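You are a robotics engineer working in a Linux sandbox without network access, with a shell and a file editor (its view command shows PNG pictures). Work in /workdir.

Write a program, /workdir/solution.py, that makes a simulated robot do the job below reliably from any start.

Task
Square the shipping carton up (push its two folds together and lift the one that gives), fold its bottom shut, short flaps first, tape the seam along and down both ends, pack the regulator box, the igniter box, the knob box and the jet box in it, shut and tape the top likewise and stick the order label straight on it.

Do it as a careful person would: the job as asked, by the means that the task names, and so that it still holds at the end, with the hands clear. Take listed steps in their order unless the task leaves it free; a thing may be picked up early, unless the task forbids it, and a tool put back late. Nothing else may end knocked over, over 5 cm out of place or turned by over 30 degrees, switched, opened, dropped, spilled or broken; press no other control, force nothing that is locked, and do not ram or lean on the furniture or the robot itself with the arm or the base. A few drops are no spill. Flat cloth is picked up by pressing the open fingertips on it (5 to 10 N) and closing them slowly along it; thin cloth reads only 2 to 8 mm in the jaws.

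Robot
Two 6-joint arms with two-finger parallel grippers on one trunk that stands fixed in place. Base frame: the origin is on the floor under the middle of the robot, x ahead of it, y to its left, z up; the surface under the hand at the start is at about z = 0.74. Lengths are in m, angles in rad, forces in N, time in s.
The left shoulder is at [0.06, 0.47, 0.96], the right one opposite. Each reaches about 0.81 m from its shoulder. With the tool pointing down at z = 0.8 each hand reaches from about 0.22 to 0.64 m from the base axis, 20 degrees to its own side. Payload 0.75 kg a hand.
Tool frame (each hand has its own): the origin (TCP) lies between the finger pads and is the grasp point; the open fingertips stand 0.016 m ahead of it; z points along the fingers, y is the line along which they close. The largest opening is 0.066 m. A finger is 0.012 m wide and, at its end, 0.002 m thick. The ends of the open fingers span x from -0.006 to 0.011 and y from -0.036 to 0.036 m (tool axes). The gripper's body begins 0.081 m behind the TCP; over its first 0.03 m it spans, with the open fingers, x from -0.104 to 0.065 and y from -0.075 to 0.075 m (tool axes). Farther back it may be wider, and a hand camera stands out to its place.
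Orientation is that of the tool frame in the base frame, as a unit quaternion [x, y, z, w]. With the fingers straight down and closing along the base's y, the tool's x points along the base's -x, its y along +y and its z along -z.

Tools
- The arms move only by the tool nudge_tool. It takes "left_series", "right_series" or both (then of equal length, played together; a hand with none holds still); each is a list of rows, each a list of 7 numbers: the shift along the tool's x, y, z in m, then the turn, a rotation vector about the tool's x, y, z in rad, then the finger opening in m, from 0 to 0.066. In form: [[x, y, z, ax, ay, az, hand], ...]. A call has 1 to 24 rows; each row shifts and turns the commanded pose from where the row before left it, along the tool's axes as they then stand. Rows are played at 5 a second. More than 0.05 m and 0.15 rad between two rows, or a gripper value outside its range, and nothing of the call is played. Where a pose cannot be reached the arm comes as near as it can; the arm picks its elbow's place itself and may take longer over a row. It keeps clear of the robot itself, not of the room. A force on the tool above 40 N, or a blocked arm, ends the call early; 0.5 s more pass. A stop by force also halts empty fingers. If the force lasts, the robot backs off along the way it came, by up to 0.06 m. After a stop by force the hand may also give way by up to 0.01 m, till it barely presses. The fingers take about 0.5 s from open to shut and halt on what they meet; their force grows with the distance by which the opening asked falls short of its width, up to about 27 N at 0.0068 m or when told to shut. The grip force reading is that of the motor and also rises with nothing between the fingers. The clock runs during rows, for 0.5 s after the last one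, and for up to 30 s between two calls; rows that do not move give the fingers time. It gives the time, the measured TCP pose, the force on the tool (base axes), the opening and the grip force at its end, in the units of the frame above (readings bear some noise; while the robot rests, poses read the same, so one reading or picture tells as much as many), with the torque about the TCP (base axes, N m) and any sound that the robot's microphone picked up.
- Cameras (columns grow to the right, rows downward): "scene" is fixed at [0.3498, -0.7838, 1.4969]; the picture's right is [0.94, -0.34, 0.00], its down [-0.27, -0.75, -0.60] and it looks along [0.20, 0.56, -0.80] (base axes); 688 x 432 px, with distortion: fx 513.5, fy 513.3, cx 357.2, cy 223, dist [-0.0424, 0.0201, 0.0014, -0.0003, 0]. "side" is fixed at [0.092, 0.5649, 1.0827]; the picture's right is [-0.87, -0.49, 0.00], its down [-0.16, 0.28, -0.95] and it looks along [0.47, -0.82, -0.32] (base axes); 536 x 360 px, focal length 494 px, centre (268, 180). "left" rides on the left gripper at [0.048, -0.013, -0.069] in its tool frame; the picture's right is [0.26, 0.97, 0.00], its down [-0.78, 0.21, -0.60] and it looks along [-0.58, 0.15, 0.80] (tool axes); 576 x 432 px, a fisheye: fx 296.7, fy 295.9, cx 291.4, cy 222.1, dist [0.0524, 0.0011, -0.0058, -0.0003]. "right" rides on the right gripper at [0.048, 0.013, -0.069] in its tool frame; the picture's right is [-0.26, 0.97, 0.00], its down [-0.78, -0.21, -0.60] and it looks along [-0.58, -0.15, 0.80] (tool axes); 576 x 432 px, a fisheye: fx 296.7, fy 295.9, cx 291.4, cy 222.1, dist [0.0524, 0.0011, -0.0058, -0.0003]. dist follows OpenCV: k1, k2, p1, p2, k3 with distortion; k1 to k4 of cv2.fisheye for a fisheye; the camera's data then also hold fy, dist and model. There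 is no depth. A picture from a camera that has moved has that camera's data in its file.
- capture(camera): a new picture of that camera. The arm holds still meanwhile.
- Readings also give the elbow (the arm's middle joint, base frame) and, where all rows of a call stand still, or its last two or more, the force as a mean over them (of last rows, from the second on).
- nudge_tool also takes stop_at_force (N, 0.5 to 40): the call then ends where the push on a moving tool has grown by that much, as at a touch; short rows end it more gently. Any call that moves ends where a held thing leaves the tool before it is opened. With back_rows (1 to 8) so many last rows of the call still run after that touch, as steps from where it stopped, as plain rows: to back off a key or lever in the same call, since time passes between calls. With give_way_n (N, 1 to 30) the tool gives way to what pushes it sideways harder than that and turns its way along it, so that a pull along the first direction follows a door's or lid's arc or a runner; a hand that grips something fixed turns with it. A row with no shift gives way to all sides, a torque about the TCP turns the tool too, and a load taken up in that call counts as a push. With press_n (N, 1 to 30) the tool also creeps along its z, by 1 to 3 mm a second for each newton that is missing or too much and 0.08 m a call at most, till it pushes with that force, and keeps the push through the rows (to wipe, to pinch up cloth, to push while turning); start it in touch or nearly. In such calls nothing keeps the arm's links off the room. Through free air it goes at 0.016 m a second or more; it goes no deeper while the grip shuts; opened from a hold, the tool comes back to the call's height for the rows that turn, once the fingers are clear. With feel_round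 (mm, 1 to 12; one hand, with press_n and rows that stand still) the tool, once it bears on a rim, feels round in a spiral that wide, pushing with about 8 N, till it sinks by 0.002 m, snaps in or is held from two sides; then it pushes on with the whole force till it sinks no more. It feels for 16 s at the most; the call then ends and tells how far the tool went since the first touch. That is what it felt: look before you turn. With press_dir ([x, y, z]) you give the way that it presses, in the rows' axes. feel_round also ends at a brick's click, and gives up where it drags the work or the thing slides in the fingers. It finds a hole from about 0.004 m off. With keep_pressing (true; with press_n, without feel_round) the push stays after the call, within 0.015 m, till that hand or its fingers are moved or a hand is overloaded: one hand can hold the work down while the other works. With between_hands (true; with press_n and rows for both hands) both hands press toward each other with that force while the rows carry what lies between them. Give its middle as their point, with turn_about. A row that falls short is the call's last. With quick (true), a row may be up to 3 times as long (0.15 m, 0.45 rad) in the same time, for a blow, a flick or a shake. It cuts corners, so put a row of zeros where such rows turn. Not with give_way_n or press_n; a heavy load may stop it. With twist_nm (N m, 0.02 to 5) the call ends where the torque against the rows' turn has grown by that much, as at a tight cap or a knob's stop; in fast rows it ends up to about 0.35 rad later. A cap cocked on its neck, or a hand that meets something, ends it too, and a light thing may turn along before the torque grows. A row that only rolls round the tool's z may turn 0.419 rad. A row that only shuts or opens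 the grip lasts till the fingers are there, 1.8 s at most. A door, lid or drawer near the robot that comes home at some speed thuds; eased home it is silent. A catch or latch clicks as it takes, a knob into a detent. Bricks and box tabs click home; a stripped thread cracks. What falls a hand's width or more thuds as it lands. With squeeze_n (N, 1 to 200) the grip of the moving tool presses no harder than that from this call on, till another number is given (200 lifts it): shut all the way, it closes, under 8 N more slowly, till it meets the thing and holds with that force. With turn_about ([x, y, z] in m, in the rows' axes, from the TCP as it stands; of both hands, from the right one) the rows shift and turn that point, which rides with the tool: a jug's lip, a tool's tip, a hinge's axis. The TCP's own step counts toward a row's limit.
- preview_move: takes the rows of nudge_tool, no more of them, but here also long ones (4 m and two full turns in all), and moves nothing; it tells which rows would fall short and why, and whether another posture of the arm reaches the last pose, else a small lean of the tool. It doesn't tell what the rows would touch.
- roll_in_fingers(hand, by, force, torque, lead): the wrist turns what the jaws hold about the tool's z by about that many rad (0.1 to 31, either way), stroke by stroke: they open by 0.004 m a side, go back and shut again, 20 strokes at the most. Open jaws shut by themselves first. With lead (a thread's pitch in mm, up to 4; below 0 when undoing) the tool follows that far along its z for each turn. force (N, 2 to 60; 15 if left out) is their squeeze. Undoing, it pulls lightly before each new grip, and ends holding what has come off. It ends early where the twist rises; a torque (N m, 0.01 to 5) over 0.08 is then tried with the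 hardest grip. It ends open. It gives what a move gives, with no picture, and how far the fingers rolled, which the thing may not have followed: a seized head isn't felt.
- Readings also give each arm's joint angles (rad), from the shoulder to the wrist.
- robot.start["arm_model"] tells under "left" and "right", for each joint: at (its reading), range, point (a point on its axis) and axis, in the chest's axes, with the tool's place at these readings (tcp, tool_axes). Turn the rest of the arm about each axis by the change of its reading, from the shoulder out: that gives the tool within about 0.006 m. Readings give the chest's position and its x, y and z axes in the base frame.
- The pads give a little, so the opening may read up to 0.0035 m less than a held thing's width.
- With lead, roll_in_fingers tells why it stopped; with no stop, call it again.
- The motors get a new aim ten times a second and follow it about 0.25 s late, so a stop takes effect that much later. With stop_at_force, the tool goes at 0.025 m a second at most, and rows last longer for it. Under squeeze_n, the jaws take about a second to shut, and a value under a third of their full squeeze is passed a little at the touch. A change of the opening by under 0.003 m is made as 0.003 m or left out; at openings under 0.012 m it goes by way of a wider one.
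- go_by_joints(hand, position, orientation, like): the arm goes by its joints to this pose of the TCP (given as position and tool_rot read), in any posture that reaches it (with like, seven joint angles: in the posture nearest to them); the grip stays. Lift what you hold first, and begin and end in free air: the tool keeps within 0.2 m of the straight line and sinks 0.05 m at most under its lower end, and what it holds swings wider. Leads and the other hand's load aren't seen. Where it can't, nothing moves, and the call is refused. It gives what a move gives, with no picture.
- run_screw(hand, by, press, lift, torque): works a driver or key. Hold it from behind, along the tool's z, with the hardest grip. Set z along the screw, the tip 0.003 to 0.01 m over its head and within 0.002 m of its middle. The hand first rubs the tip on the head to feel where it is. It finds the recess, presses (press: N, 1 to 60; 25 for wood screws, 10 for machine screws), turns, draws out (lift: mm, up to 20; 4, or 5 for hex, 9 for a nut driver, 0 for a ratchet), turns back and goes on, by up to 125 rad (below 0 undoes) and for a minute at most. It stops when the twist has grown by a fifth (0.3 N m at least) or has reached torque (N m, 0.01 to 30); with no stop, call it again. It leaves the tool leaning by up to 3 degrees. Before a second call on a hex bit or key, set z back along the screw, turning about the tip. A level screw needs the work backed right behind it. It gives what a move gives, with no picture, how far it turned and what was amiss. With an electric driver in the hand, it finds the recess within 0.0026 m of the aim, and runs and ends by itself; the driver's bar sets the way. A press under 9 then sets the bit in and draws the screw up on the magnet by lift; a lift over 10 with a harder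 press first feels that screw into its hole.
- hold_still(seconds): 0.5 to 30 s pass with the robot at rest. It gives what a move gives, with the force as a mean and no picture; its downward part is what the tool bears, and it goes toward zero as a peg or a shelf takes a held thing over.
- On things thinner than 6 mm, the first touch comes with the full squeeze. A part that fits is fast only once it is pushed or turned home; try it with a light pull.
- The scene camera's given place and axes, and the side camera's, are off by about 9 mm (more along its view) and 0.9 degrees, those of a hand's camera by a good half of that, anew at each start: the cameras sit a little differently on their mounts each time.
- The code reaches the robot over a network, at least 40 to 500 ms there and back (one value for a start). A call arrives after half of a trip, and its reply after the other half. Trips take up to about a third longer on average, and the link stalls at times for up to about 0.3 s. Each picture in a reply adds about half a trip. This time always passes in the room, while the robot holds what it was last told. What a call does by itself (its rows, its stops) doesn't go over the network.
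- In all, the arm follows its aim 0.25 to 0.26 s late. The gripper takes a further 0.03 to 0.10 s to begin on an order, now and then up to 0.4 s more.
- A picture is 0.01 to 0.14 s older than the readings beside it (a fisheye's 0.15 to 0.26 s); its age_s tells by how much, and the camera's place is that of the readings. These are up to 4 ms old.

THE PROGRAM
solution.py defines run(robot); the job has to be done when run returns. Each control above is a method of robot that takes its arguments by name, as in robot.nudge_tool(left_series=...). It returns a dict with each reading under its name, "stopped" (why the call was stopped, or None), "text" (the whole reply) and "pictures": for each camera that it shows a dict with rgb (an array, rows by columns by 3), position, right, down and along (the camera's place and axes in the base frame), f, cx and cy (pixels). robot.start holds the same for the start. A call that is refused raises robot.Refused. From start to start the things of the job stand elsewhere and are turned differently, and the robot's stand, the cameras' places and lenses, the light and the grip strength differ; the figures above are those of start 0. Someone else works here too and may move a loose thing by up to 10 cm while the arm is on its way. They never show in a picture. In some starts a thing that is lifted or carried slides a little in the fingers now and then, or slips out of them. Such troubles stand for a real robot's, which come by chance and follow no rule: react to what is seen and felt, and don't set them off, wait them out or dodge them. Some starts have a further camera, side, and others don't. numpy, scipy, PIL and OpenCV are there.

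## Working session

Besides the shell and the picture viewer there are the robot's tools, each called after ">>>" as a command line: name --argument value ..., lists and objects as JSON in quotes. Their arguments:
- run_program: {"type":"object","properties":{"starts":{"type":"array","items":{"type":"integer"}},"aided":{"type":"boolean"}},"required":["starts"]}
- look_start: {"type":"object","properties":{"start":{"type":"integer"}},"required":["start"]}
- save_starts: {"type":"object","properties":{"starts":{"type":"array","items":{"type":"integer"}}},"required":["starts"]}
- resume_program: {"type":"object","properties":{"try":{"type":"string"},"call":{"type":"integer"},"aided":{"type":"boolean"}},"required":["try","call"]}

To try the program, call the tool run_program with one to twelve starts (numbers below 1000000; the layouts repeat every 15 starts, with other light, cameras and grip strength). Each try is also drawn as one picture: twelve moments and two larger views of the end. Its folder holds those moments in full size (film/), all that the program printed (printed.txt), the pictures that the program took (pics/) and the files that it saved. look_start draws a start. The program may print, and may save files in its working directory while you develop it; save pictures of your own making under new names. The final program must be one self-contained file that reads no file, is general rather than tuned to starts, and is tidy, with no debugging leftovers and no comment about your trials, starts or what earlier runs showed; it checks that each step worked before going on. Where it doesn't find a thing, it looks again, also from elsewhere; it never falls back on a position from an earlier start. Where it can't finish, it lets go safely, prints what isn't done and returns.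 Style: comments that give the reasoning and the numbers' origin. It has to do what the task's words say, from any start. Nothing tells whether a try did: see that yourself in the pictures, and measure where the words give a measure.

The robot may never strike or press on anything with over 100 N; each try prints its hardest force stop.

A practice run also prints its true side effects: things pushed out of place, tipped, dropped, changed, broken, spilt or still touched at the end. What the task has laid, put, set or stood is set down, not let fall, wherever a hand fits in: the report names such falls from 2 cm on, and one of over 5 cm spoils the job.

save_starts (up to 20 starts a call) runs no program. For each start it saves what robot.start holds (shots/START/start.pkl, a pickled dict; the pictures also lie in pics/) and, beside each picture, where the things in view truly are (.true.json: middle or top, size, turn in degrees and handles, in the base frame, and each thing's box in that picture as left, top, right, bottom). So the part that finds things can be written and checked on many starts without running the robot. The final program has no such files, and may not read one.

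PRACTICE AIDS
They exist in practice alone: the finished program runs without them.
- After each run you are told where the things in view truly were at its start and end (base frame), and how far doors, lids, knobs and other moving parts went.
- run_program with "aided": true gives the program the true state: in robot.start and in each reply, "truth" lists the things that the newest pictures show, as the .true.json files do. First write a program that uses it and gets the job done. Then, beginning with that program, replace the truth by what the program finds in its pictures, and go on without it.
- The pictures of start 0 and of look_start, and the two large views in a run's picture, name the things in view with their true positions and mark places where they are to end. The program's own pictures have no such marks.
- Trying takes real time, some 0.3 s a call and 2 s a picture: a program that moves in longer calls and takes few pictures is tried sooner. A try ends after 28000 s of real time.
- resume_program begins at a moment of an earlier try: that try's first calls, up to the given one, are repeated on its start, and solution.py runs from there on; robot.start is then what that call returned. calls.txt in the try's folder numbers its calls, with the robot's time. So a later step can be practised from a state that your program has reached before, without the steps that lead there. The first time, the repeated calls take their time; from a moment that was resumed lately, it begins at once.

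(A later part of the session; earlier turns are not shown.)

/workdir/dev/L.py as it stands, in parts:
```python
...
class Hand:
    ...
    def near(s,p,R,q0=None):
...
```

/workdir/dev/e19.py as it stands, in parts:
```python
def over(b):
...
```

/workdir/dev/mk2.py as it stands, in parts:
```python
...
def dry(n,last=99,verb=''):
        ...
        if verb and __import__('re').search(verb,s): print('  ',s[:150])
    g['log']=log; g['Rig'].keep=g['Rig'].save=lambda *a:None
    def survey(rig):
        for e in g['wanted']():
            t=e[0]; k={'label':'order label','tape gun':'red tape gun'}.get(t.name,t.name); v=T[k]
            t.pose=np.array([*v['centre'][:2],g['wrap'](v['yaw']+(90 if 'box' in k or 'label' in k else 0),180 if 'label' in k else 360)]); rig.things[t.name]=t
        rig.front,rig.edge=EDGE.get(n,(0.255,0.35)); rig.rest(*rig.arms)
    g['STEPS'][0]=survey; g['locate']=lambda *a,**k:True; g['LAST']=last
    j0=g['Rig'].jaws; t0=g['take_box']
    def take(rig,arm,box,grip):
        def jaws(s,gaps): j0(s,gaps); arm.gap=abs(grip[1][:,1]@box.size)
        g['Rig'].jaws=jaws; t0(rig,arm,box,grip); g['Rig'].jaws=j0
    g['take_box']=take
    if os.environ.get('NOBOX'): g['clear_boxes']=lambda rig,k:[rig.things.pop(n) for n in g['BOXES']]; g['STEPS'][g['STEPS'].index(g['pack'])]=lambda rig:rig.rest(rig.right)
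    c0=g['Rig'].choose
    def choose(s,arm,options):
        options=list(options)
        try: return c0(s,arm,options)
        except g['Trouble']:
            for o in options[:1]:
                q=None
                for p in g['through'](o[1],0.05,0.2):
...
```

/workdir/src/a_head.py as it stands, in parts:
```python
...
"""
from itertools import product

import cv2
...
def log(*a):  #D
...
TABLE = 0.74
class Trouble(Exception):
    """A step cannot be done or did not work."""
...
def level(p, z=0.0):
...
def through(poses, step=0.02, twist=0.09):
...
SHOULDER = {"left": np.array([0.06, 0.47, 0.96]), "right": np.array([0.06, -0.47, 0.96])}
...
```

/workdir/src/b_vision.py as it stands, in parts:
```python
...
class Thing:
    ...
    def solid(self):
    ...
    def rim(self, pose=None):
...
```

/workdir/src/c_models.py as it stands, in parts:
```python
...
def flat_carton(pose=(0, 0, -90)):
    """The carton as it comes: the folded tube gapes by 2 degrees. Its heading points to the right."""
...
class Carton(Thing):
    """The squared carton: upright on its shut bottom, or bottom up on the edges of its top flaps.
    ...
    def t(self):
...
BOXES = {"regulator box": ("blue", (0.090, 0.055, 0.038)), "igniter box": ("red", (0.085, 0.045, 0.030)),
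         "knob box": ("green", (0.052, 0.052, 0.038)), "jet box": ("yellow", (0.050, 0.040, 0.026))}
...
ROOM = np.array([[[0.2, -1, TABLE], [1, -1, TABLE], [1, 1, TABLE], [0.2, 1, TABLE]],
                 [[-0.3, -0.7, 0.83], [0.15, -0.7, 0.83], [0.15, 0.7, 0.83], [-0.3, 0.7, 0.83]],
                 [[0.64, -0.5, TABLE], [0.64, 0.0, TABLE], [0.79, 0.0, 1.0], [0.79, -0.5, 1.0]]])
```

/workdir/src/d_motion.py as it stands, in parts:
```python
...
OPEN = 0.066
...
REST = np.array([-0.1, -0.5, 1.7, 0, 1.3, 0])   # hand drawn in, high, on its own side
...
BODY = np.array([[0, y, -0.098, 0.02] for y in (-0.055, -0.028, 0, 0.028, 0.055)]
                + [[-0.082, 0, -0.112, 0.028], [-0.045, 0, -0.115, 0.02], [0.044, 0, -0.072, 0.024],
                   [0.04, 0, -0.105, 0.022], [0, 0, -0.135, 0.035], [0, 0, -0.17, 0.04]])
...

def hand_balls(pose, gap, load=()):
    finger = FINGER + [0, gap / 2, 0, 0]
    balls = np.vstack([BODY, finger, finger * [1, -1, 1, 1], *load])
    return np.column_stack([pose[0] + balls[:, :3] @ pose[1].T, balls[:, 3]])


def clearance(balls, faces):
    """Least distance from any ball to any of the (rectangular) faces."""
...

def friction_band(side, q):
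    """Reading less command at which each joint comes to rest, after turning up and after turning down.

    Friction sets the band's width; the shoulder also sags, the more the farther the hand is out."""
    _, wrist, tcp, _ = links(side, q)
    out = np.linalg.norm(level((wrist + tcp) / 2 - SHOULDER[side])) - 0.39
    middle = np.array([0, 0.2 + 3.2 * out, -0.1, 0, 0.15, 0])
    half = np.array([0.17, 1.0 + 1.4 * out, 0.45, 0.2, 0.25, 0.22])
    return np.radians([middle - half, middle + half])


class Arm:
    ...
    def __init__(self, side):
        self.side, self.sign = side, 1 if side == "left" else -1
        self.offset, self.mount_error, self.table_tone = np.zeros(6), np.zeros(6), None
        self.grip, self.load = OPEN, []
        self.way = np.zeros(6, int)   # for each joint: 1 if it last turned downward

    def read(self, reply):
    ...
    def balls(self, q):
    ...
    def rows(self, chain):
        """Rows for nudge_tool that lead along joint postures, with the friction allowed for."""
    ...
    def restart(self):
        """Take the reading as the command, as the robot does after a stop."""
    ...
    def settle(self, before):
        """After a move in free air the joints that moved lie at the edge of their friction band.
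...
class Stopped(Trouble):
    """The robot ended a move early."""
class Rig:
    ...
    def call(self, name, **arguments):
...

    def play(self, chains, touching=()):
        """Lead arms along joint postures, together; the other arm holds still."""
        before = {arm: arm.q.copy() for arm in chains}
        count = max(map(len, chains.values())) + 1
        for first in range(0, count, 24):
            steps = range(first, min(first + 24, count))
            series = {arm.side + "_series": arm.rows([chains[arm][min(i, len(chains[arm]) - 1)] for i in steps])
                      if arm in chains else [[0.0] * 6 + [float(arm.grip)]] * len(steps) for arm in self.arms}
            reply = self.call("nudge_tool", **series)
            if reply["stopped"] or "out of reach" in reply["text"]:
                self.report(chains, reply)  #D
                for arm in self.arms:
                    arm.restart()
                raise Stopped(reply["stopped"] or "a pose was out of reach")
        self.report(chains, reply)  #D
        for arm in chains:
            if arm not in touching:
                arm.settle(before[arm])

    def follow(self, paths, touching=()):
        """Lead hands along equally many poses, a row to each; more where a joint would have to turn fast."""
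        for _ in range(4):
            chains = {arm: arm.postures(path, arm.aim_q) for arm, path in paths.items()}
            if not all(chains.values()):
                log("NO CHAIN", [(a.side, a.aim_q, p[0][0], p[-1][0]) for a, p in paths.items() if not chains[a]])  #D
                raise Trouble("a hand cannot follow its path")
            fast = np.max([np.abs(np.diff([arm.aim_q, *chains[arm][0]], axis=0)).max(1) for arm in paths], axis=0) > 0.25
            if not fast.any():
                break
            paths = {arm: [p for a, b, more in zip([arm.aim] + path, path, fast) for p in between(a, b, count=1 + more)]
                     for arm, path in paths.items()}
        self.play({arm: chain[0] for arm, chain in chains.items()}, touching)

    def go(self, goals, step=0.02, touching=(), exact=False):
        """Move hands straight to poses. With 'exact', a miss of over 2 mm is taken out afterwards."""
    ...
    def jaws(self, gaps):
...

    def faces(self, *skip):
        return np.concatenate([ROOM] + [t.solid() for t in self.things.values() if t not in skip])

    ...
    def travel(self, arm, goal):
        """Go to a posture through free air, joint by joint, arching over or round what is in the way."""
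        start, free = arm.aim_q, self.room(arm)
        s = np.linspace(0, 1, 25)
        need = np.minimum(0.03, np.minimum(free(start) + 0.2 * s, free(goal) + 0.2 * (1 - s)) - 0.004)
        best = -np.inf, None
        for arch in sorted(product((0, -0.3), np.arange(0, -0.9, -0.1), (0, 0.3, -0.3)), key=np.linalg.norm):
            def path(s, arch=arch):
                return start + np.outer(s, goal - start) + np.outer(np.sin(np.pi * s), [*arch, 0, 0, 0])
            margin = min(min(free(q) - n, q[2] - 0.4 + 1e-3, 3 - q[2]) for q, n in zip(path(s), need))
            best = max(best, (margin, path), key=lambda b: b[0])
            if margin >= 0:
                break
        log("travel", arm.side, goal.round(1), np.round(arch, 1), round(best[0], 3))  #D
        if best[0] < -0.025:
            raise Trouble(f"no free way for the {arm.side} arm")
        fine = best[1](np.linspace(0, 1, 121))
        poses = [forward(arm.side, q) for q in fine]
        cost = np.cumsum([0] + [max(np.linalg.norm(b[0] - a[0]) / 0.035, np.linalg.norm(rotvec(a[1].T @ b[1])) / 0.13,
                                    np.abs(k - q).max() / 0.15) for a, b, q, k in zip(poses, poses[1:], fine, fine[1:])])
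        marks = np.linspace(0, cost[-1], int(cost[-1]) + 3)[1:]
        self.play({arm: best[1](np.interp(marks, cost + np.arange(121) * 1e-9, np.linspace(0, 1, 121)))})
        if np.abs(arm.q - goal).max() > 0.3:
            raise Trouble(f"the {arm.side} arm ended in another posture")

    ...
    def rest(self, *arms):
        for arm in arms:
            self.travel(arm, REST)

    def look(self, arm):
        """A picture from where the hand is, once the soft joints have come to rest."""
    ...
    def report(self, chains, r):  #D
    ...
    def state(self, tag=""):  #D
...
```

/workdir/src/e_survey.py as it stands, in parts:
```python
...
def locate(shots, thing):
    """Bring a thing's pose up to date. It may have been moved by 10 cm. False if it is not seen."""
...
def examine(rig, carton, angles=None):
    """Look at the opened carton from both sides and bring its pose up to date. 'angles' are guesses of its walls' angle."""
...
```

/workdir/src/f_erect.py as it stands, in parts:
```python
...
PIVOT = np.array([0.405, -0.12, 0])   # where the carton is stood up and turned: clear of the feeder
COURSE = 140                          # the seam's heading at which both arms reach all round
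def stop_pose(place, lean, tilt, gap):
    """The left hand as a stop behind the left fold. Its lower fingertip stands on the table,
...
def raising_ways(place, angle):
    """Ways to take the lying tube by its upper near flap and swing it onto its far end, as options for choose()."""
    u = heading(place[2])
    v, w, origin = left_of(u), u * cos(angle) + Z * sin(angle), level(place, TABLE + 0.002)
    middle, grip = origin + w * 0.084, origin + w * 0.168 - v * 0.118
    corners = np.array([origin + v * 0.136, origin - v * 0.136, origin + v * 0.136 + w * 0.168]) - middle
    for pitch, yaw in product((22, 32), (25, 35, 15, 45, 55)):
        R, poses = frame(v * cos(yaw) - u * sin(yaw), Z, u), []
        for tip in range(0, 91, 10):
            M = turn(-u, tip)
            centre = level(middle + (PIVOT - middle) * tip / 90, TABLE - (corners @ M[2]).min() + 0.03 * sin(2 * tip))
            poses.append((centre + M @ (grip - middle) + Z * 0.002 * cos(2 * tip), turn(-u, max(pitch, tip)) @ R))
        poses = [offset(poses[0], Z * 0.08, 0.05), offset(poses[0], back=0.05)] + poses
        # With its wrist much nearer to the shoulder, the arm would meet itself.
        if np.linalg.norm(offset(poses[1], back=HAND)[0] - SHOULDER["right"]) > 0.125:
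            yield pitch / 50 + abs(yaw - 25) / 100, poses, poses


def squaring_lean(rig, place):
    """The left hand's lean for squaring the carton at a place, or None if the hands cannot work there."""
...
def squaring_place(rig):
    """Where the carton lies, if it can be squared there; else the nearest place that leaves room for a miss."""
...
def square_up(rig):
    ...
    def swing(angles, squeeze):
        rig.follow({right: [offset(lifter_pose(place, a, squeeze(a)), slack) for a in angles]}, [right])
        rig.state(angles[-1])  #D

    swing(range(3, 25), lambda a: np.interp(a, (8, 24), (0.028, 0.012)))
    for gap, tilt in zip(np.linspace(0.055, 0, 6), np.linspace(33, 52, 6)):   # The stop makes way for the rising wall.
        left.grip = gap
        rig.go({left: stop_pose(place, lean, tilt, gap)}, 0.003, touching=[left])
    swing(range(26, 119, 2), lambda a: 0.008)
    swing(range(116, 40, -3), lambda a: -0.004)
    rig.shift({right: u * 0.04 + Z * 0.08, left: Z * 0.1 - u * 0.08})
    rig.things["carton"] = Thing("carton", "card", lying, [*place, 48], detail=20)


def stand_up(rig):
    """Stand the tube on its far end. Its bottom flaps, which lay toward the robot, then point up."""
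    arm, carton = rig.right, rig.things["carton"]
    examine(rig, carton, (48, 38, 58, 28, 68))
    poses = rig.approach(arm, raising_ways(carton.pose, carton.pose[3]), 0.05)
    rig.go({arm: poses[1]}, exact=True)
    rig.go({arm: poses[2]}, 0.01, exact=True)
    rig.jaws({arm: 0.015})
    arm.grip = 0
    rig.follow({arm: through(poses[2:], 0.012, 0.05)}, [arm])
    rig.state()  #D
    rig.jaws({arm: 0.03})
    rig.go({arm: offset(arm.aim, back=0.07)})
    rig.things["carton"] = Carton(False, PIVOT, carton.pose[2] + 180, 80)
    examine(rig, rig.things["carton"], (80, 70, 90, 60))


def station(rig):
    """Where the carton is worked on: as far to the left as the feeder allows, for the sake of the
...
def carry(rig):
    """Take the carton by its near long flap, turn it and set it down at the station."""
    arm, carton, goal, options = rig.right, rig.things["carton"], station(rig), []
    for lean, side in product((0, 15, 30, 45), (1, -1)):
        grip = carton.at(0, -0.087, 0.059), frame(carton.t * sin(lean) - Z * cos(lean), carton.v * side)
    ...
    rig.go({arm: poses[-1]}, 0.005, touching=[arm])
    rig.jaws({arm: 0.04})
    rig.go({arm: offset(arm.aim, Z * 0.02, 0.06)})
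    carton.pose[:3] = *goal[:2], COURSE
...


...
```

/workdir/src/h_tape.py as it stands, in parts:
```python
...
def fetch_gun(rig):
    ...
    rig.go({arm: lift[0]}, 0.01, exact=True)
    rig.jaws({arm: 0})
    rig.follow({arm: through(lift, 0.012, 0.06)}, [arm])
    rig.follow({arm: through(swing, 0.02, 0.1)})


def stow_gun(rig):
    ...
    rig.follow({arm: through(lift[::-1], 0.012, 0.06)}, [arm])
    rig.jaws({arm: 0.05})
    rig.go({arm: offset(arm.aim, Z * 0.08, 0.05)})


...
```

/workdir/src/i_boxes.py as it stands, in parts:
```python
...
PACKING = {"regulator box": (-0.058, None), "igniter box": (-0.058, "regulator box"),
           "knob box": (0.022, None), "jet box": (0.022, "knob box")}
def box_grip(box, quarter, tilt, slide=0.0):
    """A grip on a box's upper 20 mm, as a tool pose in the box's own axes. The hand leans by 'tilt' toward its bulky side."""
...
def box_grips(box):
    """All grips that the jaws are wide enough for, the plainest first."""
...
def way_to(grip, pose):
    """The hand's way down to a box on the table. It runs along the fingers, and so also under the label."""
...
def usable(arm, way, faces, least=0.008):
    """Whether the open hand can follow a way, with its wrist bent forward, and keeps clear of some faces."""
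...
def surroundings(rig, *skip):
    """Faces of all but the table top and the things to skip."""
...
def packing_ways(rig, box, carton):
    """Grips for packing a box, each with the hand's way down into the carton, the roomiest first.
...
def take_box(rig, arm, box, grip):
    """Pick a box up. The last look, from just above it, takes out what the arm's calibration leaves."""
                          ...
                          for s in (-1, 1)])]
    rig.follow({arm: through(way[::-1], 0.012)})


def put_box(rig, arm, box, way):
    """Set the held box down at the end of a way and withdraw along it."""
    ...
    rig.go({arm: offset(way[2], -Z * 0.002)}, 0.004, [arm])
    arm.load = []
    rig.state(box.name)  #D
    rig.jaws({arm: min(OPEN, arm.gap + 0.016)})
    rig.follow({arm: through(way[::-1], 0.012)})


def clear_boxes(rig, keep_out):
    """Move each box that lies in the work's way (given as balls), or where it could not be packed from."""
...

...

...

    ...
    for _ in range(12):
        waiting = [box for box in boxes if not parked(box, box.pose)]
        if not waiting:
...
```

View /workdir/runs/063_start13/film.png

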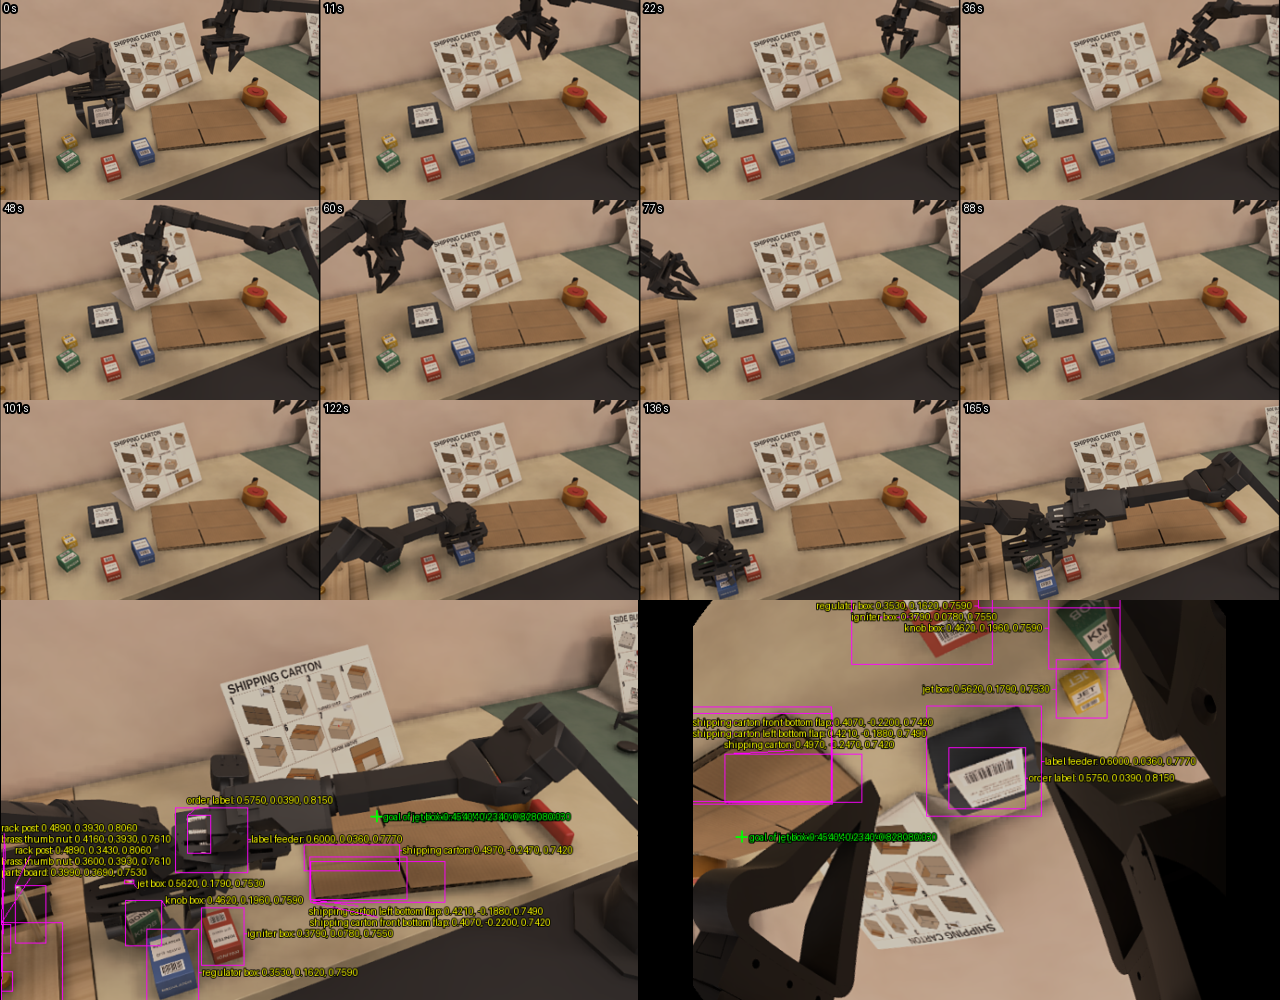

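```bash
cd /workdir && python3 - <<'E'
s=open('src/d_motion.py').read()
old=s[s.index("    def play(self"):s.index("    def follow(self")]
new='''    def play(self, chains, touching=()):
        """Lead arms along joint postures, together; the other arm holds still."""
        before = {arm: arm.q.copy() for arm in chains}
        first, count = 0, max(map(len, chains.values())) + 1
        while first < count:
            steps = range(first, min(first + 24, count))
            series = {arm.side + "_series": arm.rows([chains[arm][min(i, len(chains[arm]) - 1)] for i in steps])
                      if arm in chains else [[0.0] * 6 + [float(arm.grip)]] * len(steps) for arm in self.arms}
            reply = self.call("nudge_tool", **series)
            stop = reply["stopped"] or "out of reach" in reply["text"] and "a pose was out of reach"
            first += len(steps)
            if stop:
                self.report(chains, reply)  #D
                log(reply["text"][:400])  #D
                for arm in self.arms:
                    arm.restart()
                # The robot also stops when a flap that merely slid between the fingers comes out of them.
                slid = re.search(r"row (\\d+).*left the tool", stop)
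                if not slid or any(arm.load is not None for arm in self.arms):
                    raise Stopped(stop)
                first = steps[0] + int(slid[1])
        self.report(chains, reply)  #D
        for arm in chains:
            if arm not in touching:
                arm.settle(before[arm])

'''
s=s.replace(old,new)
s=s.replace("self.grip, self.load = OPEN, []","self.grip, self.load = OPEN, None   # load: what the hand holds, as balls in the tool frame")
s=s.replace("def hand_balls(pose, gap, load=()):","def hand_balls(pose, gap, load=None):")
s=s.replace("balls = np.vstack([BODY, finger, finger * [1, -1, 1, 1], *load])","balls = np.vstack([BODY, finger, finger * [1, -1, 1, 1], *(load or ())])")
old=s[s.index("    def faces(self"):s.index("        s = np.linspace(0, 1, 25)")]
new='''    def grasp(self, arm, name, thinnest, thickest, load=()):
        """Shut the jaws and check by their opening that the thing is between them."""
        self.jaws({arm: 0})
        if not thinnest <= arm.gap <= thickest:
            raise Trouble(f"the {name} was not gripped")
        arm.load = list(load)

    def release(self, arm, gap):
        arm.load = None
        self.jaws({arm: min(gap, OPEN)})

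    def faces(self, *skip):
        return np.concatenate([ROOM] + [t.solid() for t in self.things.values() if t not in skip])

    def other(self, arm):
        return self.arms[arm is self.left]

    def room(self, arm):
        """A function that gives how far this arm, in a posture, is from the things and the other arm."""
        faces, others = self.faces(), self.other(arm).balls(self.other(arm).q)
        return lambda q: min(clearance(arm.balls(q), faces), spacing(arm.balls(q), others))

    def travel(self, arm, goal):
        """Go to a posture through free air, joint by joint, arching over or round what is in the way."""
        if spacing(arm.balls(goal), self.other(arm).balls(self.other(arm).q)) < 0.015:
            self.rest(self.other(arm))
        start, free = arm.aim_q, self.room(arm)
'''
s=s.replace(old,new)
s=s.replace('''def friction_band(''','''def spacing(balls, others):
    return (np.linalg.norm(balls[:, None, :3] - others[:, :3], axis=-1) - balls[:, 3:] - others[:, 3]).min()


def friction_band(''')
open('src/d_motion.py','w').write(s)
s=open('src/a_head.py').read()
s=s.replace("from itertools import product\n","import re\nfrom itertools import product\n")
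open('src/a_head.py','w').write(s)
s=open('src/f_erect.py').read()
s=s.replace('- SHOULDER["right"]) > 0.125:','- SHOULDER["right"]) > 0.15:')
s=s.replace('''    rig.jaws({arm: 0.015})
    arm.grip = 0
''','''    rig.jaws({arm: 0.015})
    arm.grip, arm.load = 0, []
''')
s=s.replace("    rig.jaws({arm: 0.03})\n","    rig.release(arm, 0.03)\n")
s=s.replace("    rig.jaws({arm: 0})\n    rig.follow({arm: through(poses[1:-1]","    rig.grasp(arm, \"carton\", 0.001, 0.006)\n    rig.follow({arm: through(poses[1:-1]")
s=s.replace("    rig.jaws({arm: 0.04})\n","    rig.release(arm, 0.04)\n")
s=s.replace("    swing(range(116, 40, -3)","    rig.call(\"hold_still\", seconds=3)\n    swing(range(116, 40, -3)")
open('src/f_erect.py','w').write(s)
s=open('src/h_tape.py').read()
s=s.replace("    rig.jaws({arm: 0})\n","    rig.grasp(arm, gun.name, 0.015, 0.036)\n").replace("    rig.jaws({arm: 0.05})\n","    rig.release(arm, 0.05)\n")
open('src/h_tape.py','w').write(s)

s=open('src/i_boxes.py').read()
old=s[s.index("    rig.jaws({arm: 0})\n    width"):s.index("    rig.follow({arm: through(way[::-1], 0.012)})\n\n\ndef put_box")]
new='''    width, ends = np.abs(grip[1][:, 1] @ box.size), (box.size[0] - box.size[1]) / 2
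    rig.grasp(arm, box.name, width - 0.006, width + 0.004,
              [[*(grip[1].T @ ([x, 0, box.size[2] / 2] - grip[0])), 0.033] for x in (-ends, ends)])
    del rig.things[box.name]
'''
s=s.replace(old,new)
s=s.replace("    arm.load = []\n    rig.state(box.name)  #D\n    rig.jaws({arm: min(OPEN, arm.gap + 0.016)})\n","    rig.state(box.name)  #D\n    rig.release(arm, arm.gap + 0.016)\n")
a=s.index("def clear_boxes"); 
s=s[:a]+'''def packable(rig, box, pose, faces, grip):
    """A heading, of those that look alike, in which the left hand can take a box at a pose with a packing grip."""
    for spin in range(0, 360, box.symmetry):
        if usable(rig.left, way_to(grip, pose + [0, 0, spin]), faces):
            return pose + [0, 0, spin]
    return None


def new_place(rig, arm, box, good):
    """A grip and the nearest free spot on the table that is good(pose), or None."""
    faces = surroundings(rig, box)
    grips = [grip for grip in box_grips(box) if usable(arm, way_to(grip, box.pose), faces, 0.004)]
    spots = np.array(list(product(np.arange(rig.front + 0.03, 0.63, 0.015), np.arange(-0.03, rig.edge - 0.02, 0.015), range(0, 180, 30))))
    for pose in sorted(spots, key=lambda p: np.linalg.norm(p[:2] - box.pose[:2])) if grips else ():
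        foot = box.rim(pose)[0, :, ::3].reshape(-1, 3)
        if (foot[:, 0].min() > rig.front + 0.005 and foot[:, 1].max() < rig.edge - 0.005
                and clearance(np.pad(foot + Z * 0.01, ((0, 0), (0, 1))), faces) > 0.016 and good(pose)):
            for grip, spin in product(grips, range(0, 360, box.symmetry)):
                if usable(arm, way_to(grip, pose + [0, 0, spin]), faces):
                    return arm, box, grip, pose + [0, 0, spin]
    return None


def move_box(rig, arm, box, grip, pose):
    log("park", box.name, arm.side, box.pose, "->", pose)  #D
    take_box(rig, arm, box, grip)
    put_box(rig, arm, box, way_to(grip, pose))
    box.pose, rig.things[box.name] = pose, box
    locate([rig.look(arm)], box)


def make_room(rig):
    """Move the boxes that lie where the carton or the hands will go; if it can be, so that they are ready for packing."""
    place = squaring_place(rig)
    lean = squaring_lean(rig, place)
    rims = [flat_carton(pose).rim()[..., ::2, :] for pose in np.linspace(rig.things["carton"].pose, place, 4)]
    keep_out = np.vstack([[[*level(centre, TABLE + 0.02), 0.165] for centre in (PIVOT, station(rig))],
                          np.pad(np.reshape(rims, (-1, 3)), ((0, 0), (0, 1)), constant_values=0.015),
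                          hand_balls(stop_pose(place, lean, 30, OPEN), OPEN) + [0, 0, 0, 0.012],
                          hand_balls(stop_pose(place, lean, 52, 0), 0) + [0, 0, 0, 0.012]])
    carton = Carton(True, station(rig), COURSE, 90, (-22, 0, -22, 0))
    boxes = [rig.things[name] for name in BOXES]

    def aside(box, pose, margin=0.005):
        return clearance(keep_out, box.faces(pose)) > margin

    def plans(waiting):
        for box in waiting:
            faces = np.concatenate([surroundings(rig, rig.things["carton"], *boxes[:boxes.index(box) + 1]), carton.faces()])
            grip = packing_ways(rig, box, carton)[0][0]
            yield new_place(rig, rig.left, box, lambda pose: aside(box, pose) and packable(rig, box, pose, faces, grip) is not None)
        for box in waiting:
            yield new_place(rig, rig.left, box, lambda pose: aside(box, pose))
        for box in waiting:   # What the left hand cannot get at, the right one passes over.
            faces = surroundings(rig, box)
            if not any(usable(rig.left, way_to(grip, box.pose), faces, 0.004) for grip in box_grips(box)):
                yield new_place(rig, rig.right, box, lambda pose: usable(rig.left, way_to(box_grip(box, 0, 15), pose), faces, 0.015))

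    for _ in range(10):
        waiting = [box for box in boxes if not aside(box, box.pose, 0)]
        if not waiting:
            return
        plan = next(filter(None, plans(waiting)), None)
        if not plan:
            break
        rig.rest(rig.other(plan[0]))
        move_box(rig, *plan)
    raise Trouble("the boxes cannot be moved out of the way")


def pack(rig):
    arm, carton = rig.left, rig.things["carton"]
    rig.rest(rig.right)
    for name in PACKING:
        box = rig.things[name]
        faces, ways = surroundings(rig, box), packing_ways(rig, box, carton)
        if all(packable(rig, box, box.pose, faces, grip) is None for grip, _ in ways):
            plan = new_place(rig, arm, box, lambda pose: all(
                packable(rig, box, pose + [0, 0, miss], faces, ways[0][0]) is not None for miss in (-8, 8)))
            if plan:
                move_box(rig, *plan)
        for grip, way in ways:
            pose = packable(rig, box, box.pose, faces, grip)
            if pose is not None:
                break
        else:
            raise Trouble(f"the {name} cannot be packed from where it lies")
        box.pose = pose
        take_box(rig, arm, box, grip)
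        put_box(rig, arm, box, way)
    examine(rig, carton)


'''
open('src/i_boxes.py','w').write(s)
s=open('src/d_motion.py').read()
s=s.replace('''        for arm in arms:
            self.travel(arm, REST)''','''        for arm in arms:
            if np.abs(arm.q - REST).max() > 0.1:
                self.travel(arm, REST)''')
open('src/d_motion.py','w').write(s)
s=open('dev/mk2.py').read()
a=s.index("    j0=g['Rig']"); b=s.index("    if os.environ.get('NOBOX')")
s=s[:a]+'''    def grasp(s,arm,name,a,b,load=()): s.jaws({arm:0}); arm.gap=(a+b)/2; arm.load=list(load)
    g['Rig'].grasp=grasp
'''+s[b:]
s=s.replace("g['clear_boxes']=lambda rig,k:[","g['STEPS'][1]=lambda rig:[")
open('dev/mk2.py','w').write(s)
E
dev/cfg None 99; (python3 dev/mk2.py 'range(0,15,2)' 11 'park|NO CH' > /tmp/a.txt 2>&1 &  python3 dev/mk2.py 'range(1,15,2)' 11 'park|NO CH' > /tmp/b.txt 2>&1; wait); cat /tmp/a.txt /tmp/b.txt | sed 's/  */ /g'
```

```text
 park regulator box left [ 0.443 0.027 -109. ] -> [ 0.544 0.195 270. ]
 park igniter box left [ 0.352 0.095 84. ] -> [ 0.364 0.165 30. ]
 park knob box right [ 0.566 -0.071 -8. ] -> [ 0.439 -0.03 330. ]
 park knob box left [ 0.439 -0.03 330. ] -> [0.619 0.195 0. ]
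 park regulator box left [ 0.544 0.195 270. ] -> [ 0.529 0.21 90. ]
layout 0 clock 831 cpu 9 tight: []
 park regulator box left [ 0.328 0.07 167. ] -> [ 0.301 0.18 90. ]
 park igniter box left [ 0.388 0.163 93. ] -> [0.391 0.18 0. ]
 park knob box right [ 0.499 -0.021 -51. ] -> [ 0.481 0. 330. ]
 park knob box left [ 0.481 0. 330. ] -> [ 0.556 0.195 270. ]
 park regulator box left [ 0.301 0.18 90. ] -> [ 0.301 0.21 90. ]
layout 2 clock 830 cpu 7 tight: []
 park regulator box left [ 0.425 0.059 131. ] -> [ 0.436 0.21 60. ]
 park knob box left [ 0.532 0.149 -93. ] -> [ 0.526 0.165 240. ]
layout 4 clock 712 cpu 5 tight: []
 park igniter box left [ 0.347 0.1 155. ] -> [0.354 0.165 0. ]
 park knob box left [ 0.448 0.065 -20. ] -> [ 0.504 0.135 30. ]
layout 6 clock 725 cpu 6 tight: ['-0.003', '-0.004']
 park regulator box left [ 0.401 0.112 15. ] -> [0.376 0.18 0. ]
 park knob box left [ 0.501 0.091 -7. ] -> [ 0.556 0.135 30. ]
layout 8 clock 697 cpu 5 tight: []
 park regulator box left [ 0.369 0.103 54. ] -> [0.346 0.165 0. ]
 park knob box left [ 0.475 0.046 -134. ] -> [0.316 0.24 0. ]
 park regulator box left [0.346 0.165 0. ] -> [0.316 0.33 0. ]
Not done from 'pack' on: the jet box cannot be packed from where it lies
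layout 10 clock 711 cpu 9 tight: []
 park regulator box left [ 0.384 0.077 -11. ] -> [ 0.32 0.225 90. ]
 park knob box left [ 0.55 0.029 95. ] -> [ 0.485 0.165 120. ]
layout 12 clock 730 cpu 6 tight: []
 park igniter box left [ 0.318 0.096 -104. ] -> [ 0.44 0.255 120. ]
 park knob box left [ 0.45 0.053 -71. ] -> [0.53 0.255 0. ]
 park jet box left [ 0.475 0.161 53. ] -> [ 0.47 0.18 120. ]
layout 14 clock 763 cpu 10 tight: []
 park regulator box left [ 0.357 0.283 69. ] -> [0.354 0.285 0. ]
 park knob box left [ 0.428 0.171 159. ] -> [0.489 0.165 0. ]
 park jet box left [ 0.328 0.143 121. ] -> [ 0.294 0.21 90. ]
 park igniter box left [ 0.485 0.325 -92. ] -> [ 0.474 0.33 300. ]
layout 1 clock 790 cpu 7 tight: []
 park regulator box left [ 0.306 0.097 -74. ] -> [ 0.316 0.165 30. ]
 park knob box left [ 0.455 0.037 -129. ] -> [ 0.481 0.15 330. ]
layout 3 clock 716 cpu 6 tight: ['-0.01']
 park regulator box left [ 0.425 0.032 48. ] -> [ 0.443 0.195 60. ]
 park igniter box left [ 0.352 0.157 -45. ] -> [0.338 0.165 0. ]
 park knob box right [ 0.549 -0.023 58. ] -> [ 0.473 0. 420. ]
 park knob box left [ 0.473 0. 420. ] -> [0.548 0.195 0. ]
 park jet box left [ 0.491 0.134 76. ] -> [ 0.473 0.165 180. ]
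layout 5 clock 830 cpu 8 tight: []
 park regulator box left [ 0.336 0.142 119. ] -> [ 0.414 0.24 60. ]
 park knob box left [ 0.536 0.083 14. ] -> [ 0.504 0.285 210. ]
layout 7 clock 718 cpu 7 tight: []
 park regulator box left [ 0.346 0.039 -90. ] -> [ 0.301 0.18 90. ]
 park igniter box left [0.525 0.033 7. ] -> [0.526 0.255 0. ]
 park jet box left [ 0.473 0.181 81. ] -> [0.466 0.18 0. ]
layout 9 clock 762 cpu 7 tight: ['-0.005']
 park igniter box left [ 0.47 0.119 -1. ] -> [ 0.489 0.15 120. ]
 park jet box left [ 0.335 0.115 -86. ] -> [ 0.324 0.165 60. ]
 park regulator box right [ 0.398 -0.045 -133. ] -> [ 0.399 -0.03 240. ]
 park regulator box left [ 0.399 -0.03 240. ] -> [ 0.399 0.195 90. ]
 park knob box right [ 0.497 -0.049 -174. ] -> [ 0.474 -0.015 240. ]
 park knob box left [ 0.474 -0.015 240. ] -> [ 0.579 0.15 180. ]
layout 11 clock 883 cpu 10 tight: ['-0.003']
 park regulator box left [ 0.402 -0.04 -2. ] -> [0.346 0.165 0. ]
 park igniter box left [ 0.379 0.078 179. ] -> [ 0.316 0.24 180. ]
layout 13 clock 731 cpu 9 tight: []
```

```bash
cd /workdir && python3 - <<'E'
s=open('src/i_boxes.py').read()
old=s[s.index("    def plans(waiting):"):s.index("        for box in waiting:   # What")]
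new='''    def later(box):
        """What will be about when this box's turn comes."""
        return np.concatenate([surroundings(rig, rig.things["carton"], *boxes[:boxes.index(box) + 1]), carton.faces()])

    def parked(box, pose, margin=0.0):
        return aside(box, pose, margin) and any(usable(rig.left, way_to(grip, pose), later(box), 0.006 + margin) for grip in box_grips(box))

    def plans(waiting):
        for box in waiting:
            faces, grip = later(box), packing_ways(rig, box, carton)[0][0]
            yield new_place(rig, rig.left, box, lambda pose: aside(box, pose, 0.005) and packable(rig, box, pose, faces, grip, 0.013) is not None)
        for box in waiting:
            yield new_place(rig, rig.left, box, lambda pose: parked(box, pose, 0.005))
'''
s=s.replace(old,new)
s=s.replace("def aside(box, pose, margin=0.005):","def aside(box, pose, margin):")
s=s.replace("if not aside(box, box.pose, 0)]","if not parked(box, box.pose)]")
s=s.replace("def packable(rig, box, pose, faces, grip):","def packable(rig, box, pose, faces, grip, least=0.005):").replace("if usable(rig.left, way_to(grip, pose + [0, 0, spin]), faces):\n            return pose","if usable(rig.left, way_to(grip, pose + [0, 0, spin]), faces, least):\n            return pose")
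s=s.replace("faces, ways[0][0]) is not None for miss","faces, ways[0][0], 0.01) is not None for miss")
open('src/i_boxes.py','w').write(s)
E
dev/cfg None 99; (python3 dev/mk2.py 'range(0,15,2)' 11 'park|NO CH' > /tmp/a.txt 2>&1 &  python3 dev/mk2.py 'range(1,15,2)' 11 'park|NO CH' > /tmp/b.txt 2>&1; wait); cat /tmp/a.txt /tmp/b.txt | sed 's/  */ /g' | awk '/park/{s=s" "$2substr($4,1,1);next}{print s; print; s=""}'; grep -B6 "layout 10" /tmp/a.txt
```

```text
 regulatorl igniterl knobr knobl
Not done from 'pack' on: the regulator box cannot be packed from where it lies

layout 0 clock 646 cpu 9 tight: []
 regulatorl igniterl knobr knobl
layout 2 clock 794 cpu 7 tight: []
 regulatorl knobl
layout 4 clock 715 cpu 5 tight: []
 igniterl knobl
layout 6 clock 724 cpu 6 tight: []
 regulatorl knobl
layout 8 clock 697 cpu 5 tight: []
 regulatorl knobl jetl regulatorl
Not done from 'pack' on: the regulator box cannot be packed from where it lies

layout 10 clock 653 cpu 12 tight: ['-0.014']
 regulatorl knobl
layout 12 clock 730 cpu 6 tight: []
 igniterl knobl jetl
layout 14 clock 763 cpu 10 tight: []
 regulatorl knobl jetl igniterl
layout 1 clock 790 cpu 8 tight: []
 regulatorl knobl
layout 3 clock 718 cpu 7 tight: ['-0.01']
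 regulatorl igniterl knobr knobl jetl
layout 5 clock 828 cpu 8 tight: []
 regulatorl knobl
layout 7 clock 718 cpu 7 tight: []
 regulatorl igniterl jetl
layout 9 clock 762 cpu 8 tight: ['-0.005']
 igniterl jetl regulatorr regulatorl knobr knobl
layout 11 clock 883 cpu 11 tight: ['-0.003']
 regulatorl igniterl
layout 13 clock 728 cpu 8 tight: []
layout 8 clock 697 cpu 5 tight: []
   park regulator box left [ 0.369  0.103 54.   ] -> [0.331 0.165 0.   ]
   park knob box left [   0.475    0.046 -134.   ] -> [0.316 0.24  0.   ]
   park jet box left [  0.562   0.074 176.   ] -> [ 0.586  0.33  90.   ]
   park regulator box left [0.331 0.165 0.   ] -> [  0.316   0.15  210.   ]
Not done from 'pack' on: the regulator box cannot be packed from where it lies
layout 10 clock 653 cpu 12 tight: ['-0.014']
```

```bash
cd /workdir && sed -i 's/is not None for miss in (-8, 8)))/is not None for miss in (0, -6, 6)))/' src/i_boxes.py && dev/cfg None 99; python3 dev/mk2.py '[0,10,3]' 11 'park|NO CH|travel.* -0\.0[0-9]+$|STEP 1' | sed 's/  */ /g'
```

```text
 STEP 1 make_room
 park regulator box left [ 0.443 0.027 -109. ] -> [ 0.544 0.195 270. ]
 park igniter box left [ 0.352 0.095 84. ] -> [ 0.364 0.165 30. ]
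 park knob box right [ 0.566 -0.071 -8. ] -> [ 0.439 -0.03 330. ]
 park knob box left [ 0.439 -0.03 330. ] -> [0.619 0.21 0. ]
 STEP 10 open_top
 STEP 11 pack
Not done from 'pack' on: the regulator box cannot be packed from where it lies
layout 0 clock 646 cpu 9 tight: []
 STEP 1 make_room
 park regulator box left [ 0.369 0.103 54. ] -> [0.331 0.165 0. ]
 park knob box left [ 0.475 0.046 -134. ] -> [0.316 0.24 0. ]
 park jet box left [ 0.562 0.074 176. ] -> [ 0.586 0.33 90. ]
 STEP 10 open_top
 STEP 11 pack
 park regulator box left [0.331 0.165 0. ] -> [0.316 0.33 0. ]
layout 10 clock 795 cpu 14 tight: []
 STEP 1 make_room
 park regulator box left [ 0.306 0.097 -74. ] -> [ 0.316 0.165 30. ]
 park knob box left [ 0.455 0.037 -129. ] -> [ 0.451 0.165 30. ]
 STEP 10 open_top
 STEP 11 pack
 travel left [ 1. 0.7 0.8 -0.2 1.1 0.4] [-0.3 -0.8 -0.3] -0.01
layout 3 clock 718 cpu 7 tight: ['-0.01']
```

```bash
cd /workdir && python3 - <<'E'
s=open('src/i_boxes.py').read()
old=s[s.index("    def plans(waiting):"):s.index("        for box in waiting:   # What")]
new='''    def ready(box, pose, least=0.005):
        return packable(rig, box, pose, later(box), grips[box], least)

    def plans(waiting):
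        for good in (lambda box, pose: aside(box, pose, 0.005) and ready(box, pose, 0.013) is not None,
                     lambda box, pose: parked(box, pose, 0.005)):
            for box in waiting:
                # The hand's way to the boxes that go in earlier has to stay free.
                earlier = {b: ready(b, b.pose) for b in boxes[:boxes.index(box)] if b not in waiting}
                ways = np.vstack([keep_out[:1]] + [hand_balls(pose, OPEN) for b in earlier if earlier[b] is not None
                                                   for pose in way_to(grips[b], earlier[b])])
                yield new_place(rig, rig.left, box, lambda pose: clearance(ways, box.faces(pose)) > 0.012 and good(box, pose))
'''
s=s.replace(old,new)
s=s.replace("    boxes = [rig.things[name] for name in BOXES]\n","    boxes = [rig.things[name] for name in BOXES]\n    grips = {box: packing_ways(rig, box, carton)[0][0] for box in boxes}\n")
open('src/i_boxes.py','w').write(s)
E
dev/cfg None 99; python3 dev/mk2.py '[0,10,11,13]' 11 'park|NO CH' | sed 's/  */ /g'; dev/cfg None 7
```

```text
 park regulator box left [ 0.443 0.027 -109. ] -> [ 0.544 0.195 270. ]
 park igniter box left [ 0.352 0.095 84. ] -> [ 0.364 0.165 30. ]
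 park knob box right [ 0.566 -0.071 -8. ] -> [ 0.439 -0.03 330. ]
Not done from 'make_room' on: the boxes cannot be moved out of the way
layout 0 clock 113 cpu 4 tight: []
 park regulator box left [ 0.369 0.103 54. ] -> [0.331 0.165 0. ]
 park knob box left [ 0.475 0.046 -134. ] -> [0.316 0.255 0. ]
 park jet box left [ 0.562 0.074 176. ] -> [ 0.586 0.33 90. ]
layout 10 clock 765 cpu 11 tight: []
 park igniter box left [ 0.47 0.119 -1. ] -> [ 0.489 0.15 120. ]
 park jet box left [ 0.335 0.115 -86. ] -> [ 0.324 0.165 60. ]
 park regulator box right [ 0.398 -0.045 -133. ] -> [ 0.399 -0.03 240. ]
 park regulator box left [ 0.399 -0.03 240. ] -> [ 0.399 0.195 90. ]
 park knob box right [ 0.497 -0.049 -174. ] -> [ 0.474 -0.015 240. ]
 park knob box left [ 0.474 -0.015 240. ] -> [ 0.579 0.15 180. ]
layout 11 clock 883 cpu 8 tight: ['-0.003']
 park regulator box left [ 0.402 -0.04 -2. ] -> [0.331 0.165 0. ]
Not done from 'make_room' on: the boxes cannot be moved out of the way
layout 13 clock 41 cpu 3 tight: []
```

```bash
cd /workdir && python3 - <<'E'
s=open('src/i_boxes.py').read()
a=s.index("def packable"); b=s.index("def move_box")
s=s[:a]+'''def packable(rig, box, pose, ways, faces, least=0.005):
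    """Of the packing ways, one whose grip the left hand can take on a box at a pose: that pose
    (a box looks alike from several sides), the grip and the way. None if there is none."""
    for (grip, way), spin in product(ways, range(0, 360, box.symmetry)):
        if usable(rig.left, way_to(grip, pose + [0, 0, spin]), faces, least):
            return pose + [0, 0, spin], grip, way
    return None


def new_place(rig, arm, box, near, good):
    """A move (arm, box, grip, pose) to the free spot nearest to 'near' that is good(pose), or None."""
    faces = surroundings(rig, box)
    grips = [grip for grip in box_grips(box) if usable(arm, way_to(grip, box.pose), faces, 0.005)]
    spots = np.array(list(product(np.arange(rig.front + 0.03, 0.63, 0.015), np.arange(-0.03, rig.edge - 0.02, 0.015), range(0, 180, 30))))
    for pose in sorted(spots, key=lambda p: np.linalg.norm(p[:2] - near[:2])) if grips else ():
        foot = box.rim(pose)[0, :, ::3].reshape(-1, 3)
        if (foot[:, 0].min() > rig.front + 0.005 and foot[:, 1].max() < rig.edge - 0.005
                and clearance(np.pad(foot + Z * 0.01, ((0, 0), (0, 1))), faces) > 0.016 and good(pose)):
            for grip, spin in product(grips, range(0, 360, box.symmetry)):
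                if usable(arm, way_to(grip, pose + [0, 0, spin]), faces):
                    return arm, box, grip, pose + [0, 0, spin]
    return None


'''+s[b:]
a=s.index("def make_room"); 
s=s[:a]+'''def arrangement(rig, boxes, carton, keep_out):
    """Moves after which the boxes lie clear of some balls and can be packed in their order.
    Where the table is crowded, the nearest spots may lead to a dead end; then others are drawn by lot."""
    ways = {box: packing_ways(rig, box, carton) for box in boxes}
    start, lots = [box.pose for box in boxes], np.random.default_rng(0)

    def ready(box, pose, margin):
        if clearance(keep_out, box.faces(pose)) < margin:
            return False
        faces = np.concatenate([surroundings(rig, rig.things["carton"], *boxes[:boxes.index(box) + 1]), carton.faces()])
        return all(packable(rig, box, pose + [0, 0, miss * margin], ways[box], faces, 0.005 + margin) for miss in (0, -600, 600))

    def moves(waiting, near):
        for box in waiting:
            yield new_place(rig, rig.left, box, near(box), lambda pose: ready(box, pose, 0.005))
        for box in waiting:   # What the left hand cannot get at, the right one passes over.
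            faces = surroundings(rig, box)
            if not any(usable(rig.left, way_to(grip, box.pose), faces, 0.005) for grip in box_grips(box)):
                yield new_place(rig, rig.right, box, box.pose, lambda pose: usable(rig.left, way_to(box_grip(box, 0, 15), pose), faces, 0.015))
        for box in boxes:   # A box that is well placed may still be in another's way.
            if box not in waiting:
                yield new_place(rig, rig.left, box, near(box), lambda pose: np.linalg.norm((pose - box.pose)[:2]) > 0.06 and ready(box, pose, 0.005))

    for attempt in range(12):
        plan = []
        for _ in range(8):
            waiting = [box for box in (lots.permutation(boxes) if attempt else boxes) if not ready(box, box.pose, 0)]
            move = waiting and next(filter(None, moves(waiting, lambda box: box.pose[:2] + lots.normal(0, 0.1 * (attempt > 0), 2))), None)
            if not move:
                break
            plan.append(move)
            move[1].pose = move[3]
        for box, pose in zip(boxes, start):
            box.pose = pose
        log("arrangement", attempt, len(plan), len(waiting))  #D
        if not waiting:
            return plan
    raise Trouble("the boxes cannot be laid ready")


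def make_room(rig):
    """Move the boxes that lie where the carton or the hands will go."""
    place = squaring_place(rig)
    lean = squaring_lean(rig, place)
    rims = [flat_carton(pose).rim()[..., ::2, :] for pose in np.linspace(rig.things["carton"].pose, place, 4)]
    keep_out = np.vstack([[[*level(centre, TABLE + 0.02), 0.165] for centre in (PIVOT, station(rig))],
                          np.pad(np.reshape(rims, (-1, 3)), ((0, 0), (0, 1)), constant_values=0.015),
                          hand_balls(stop_pose(place, lean, 30, OPEN), OPEN) + [0, 0, 0, 0.012],
                          hand_balls(stop_pose(place, lean, 52, 0), 0) + [0, 0, 0, 0.012]])
    carton = Carton(True, station(rig), COURSE, 90, (-22, 0, -22, 0))
    for move in arrangement(rig, [rig.things[name] for name in BOXES], carton, keep_out):
        move_box(rig, *move)


def pack(rig):
    arm, carton = rig.left, rig.things["carton"]
    for name in PACKING:
        box = rig.things[name]
        boxes = [rig.things[name] for name in PACKING if name in rig.things]
        for move in arrangement(rig, boxes, carton, np.array([[0, 0, 0, 0.0]])):
            move_box(rig, *move)
        rig.rest(rig.right)
        how = packable(rig, box, box.pose, packing_ways(rig, box, carton), surroundings(rig, box), 0.002)
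        if not how:
            raise Trouble(f"the {name} cannot be packed from where it lies")
        box.pose, grip, way = how
        take_box(rig, arm, box, grip)
        put_box(rig, arm, box, way)
    examine(rig, carton)


'''
s=s.replace('''"->", pose)  #D
''','''"->", pose)  #D
    rig.rest(rig.other(arm))
''')
open('src/i_boxes.py','w').write(s)
E
dev/cfg None 99; (python3 dev/mk2.py 'range(0,15,2)' 11 'park|NO CH' > /tmp/a.txt 2>&1 &  python3 dev/mk2.py 'range(1,15,2)' 11 'park|NO CH' > /tmp/b.txt 2>&1; wait); cat /tmp/a.txt /tmp/b.txt | sed 's/  */ /g' | awk '/park/{s=s" "$2substr($4,1,1);next}{print $0 s; s=""}'; dev/cfg None 7
```

```text
layout 0 clock 829 cpu 10 tight: [] regulatorl igniterl knobr knobl regulatorl
layout 2 clock 791 cpu 8 tight: ['-0.009'] regulatorl igniterl knobr knobl
layout 4 clock 714 cpu 6 tight: [] regulatorl knobl
layout 6 clock 725 cpu 7 tight: ['-0.003', '-0.004'] igniterl knobl
layout 8 clock 700 cpu 5 tight: [] regulatorl knobl
layout 10 clock 791 cpu 15 tight: [] regulatorl knobl regulatorl jetl
layout 12 clock 730 cpu 7 tight: [] regulatorl knobl
layout 14 clock 761 cpu 11 tight: [] igniterl knobl jetl
layout 1 clock 790 cpu 9 tight: [] regulatorl igniterl knobl jetl
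layout 3 clock 718 cpu 8 tight: ['-0.01'] regulatorl knobl
layout 5 clock 825 cpu 9 tight: [] regulatorl igniterl jetl knobr knobl
layout 7 clock 718 cpu 8 tight: [] regulatorl knobl
layout 9 clock 759 cpu 8 tight: [] regulatorl igniterl jetl
layout 11 clock 883 cpu 11 tight: ['-0.003'] igniterl jetl regulatorr regulatorl knobr knobl
layout 13 clock 731 cpu 10 tight: [] regulatorl igniterl
```

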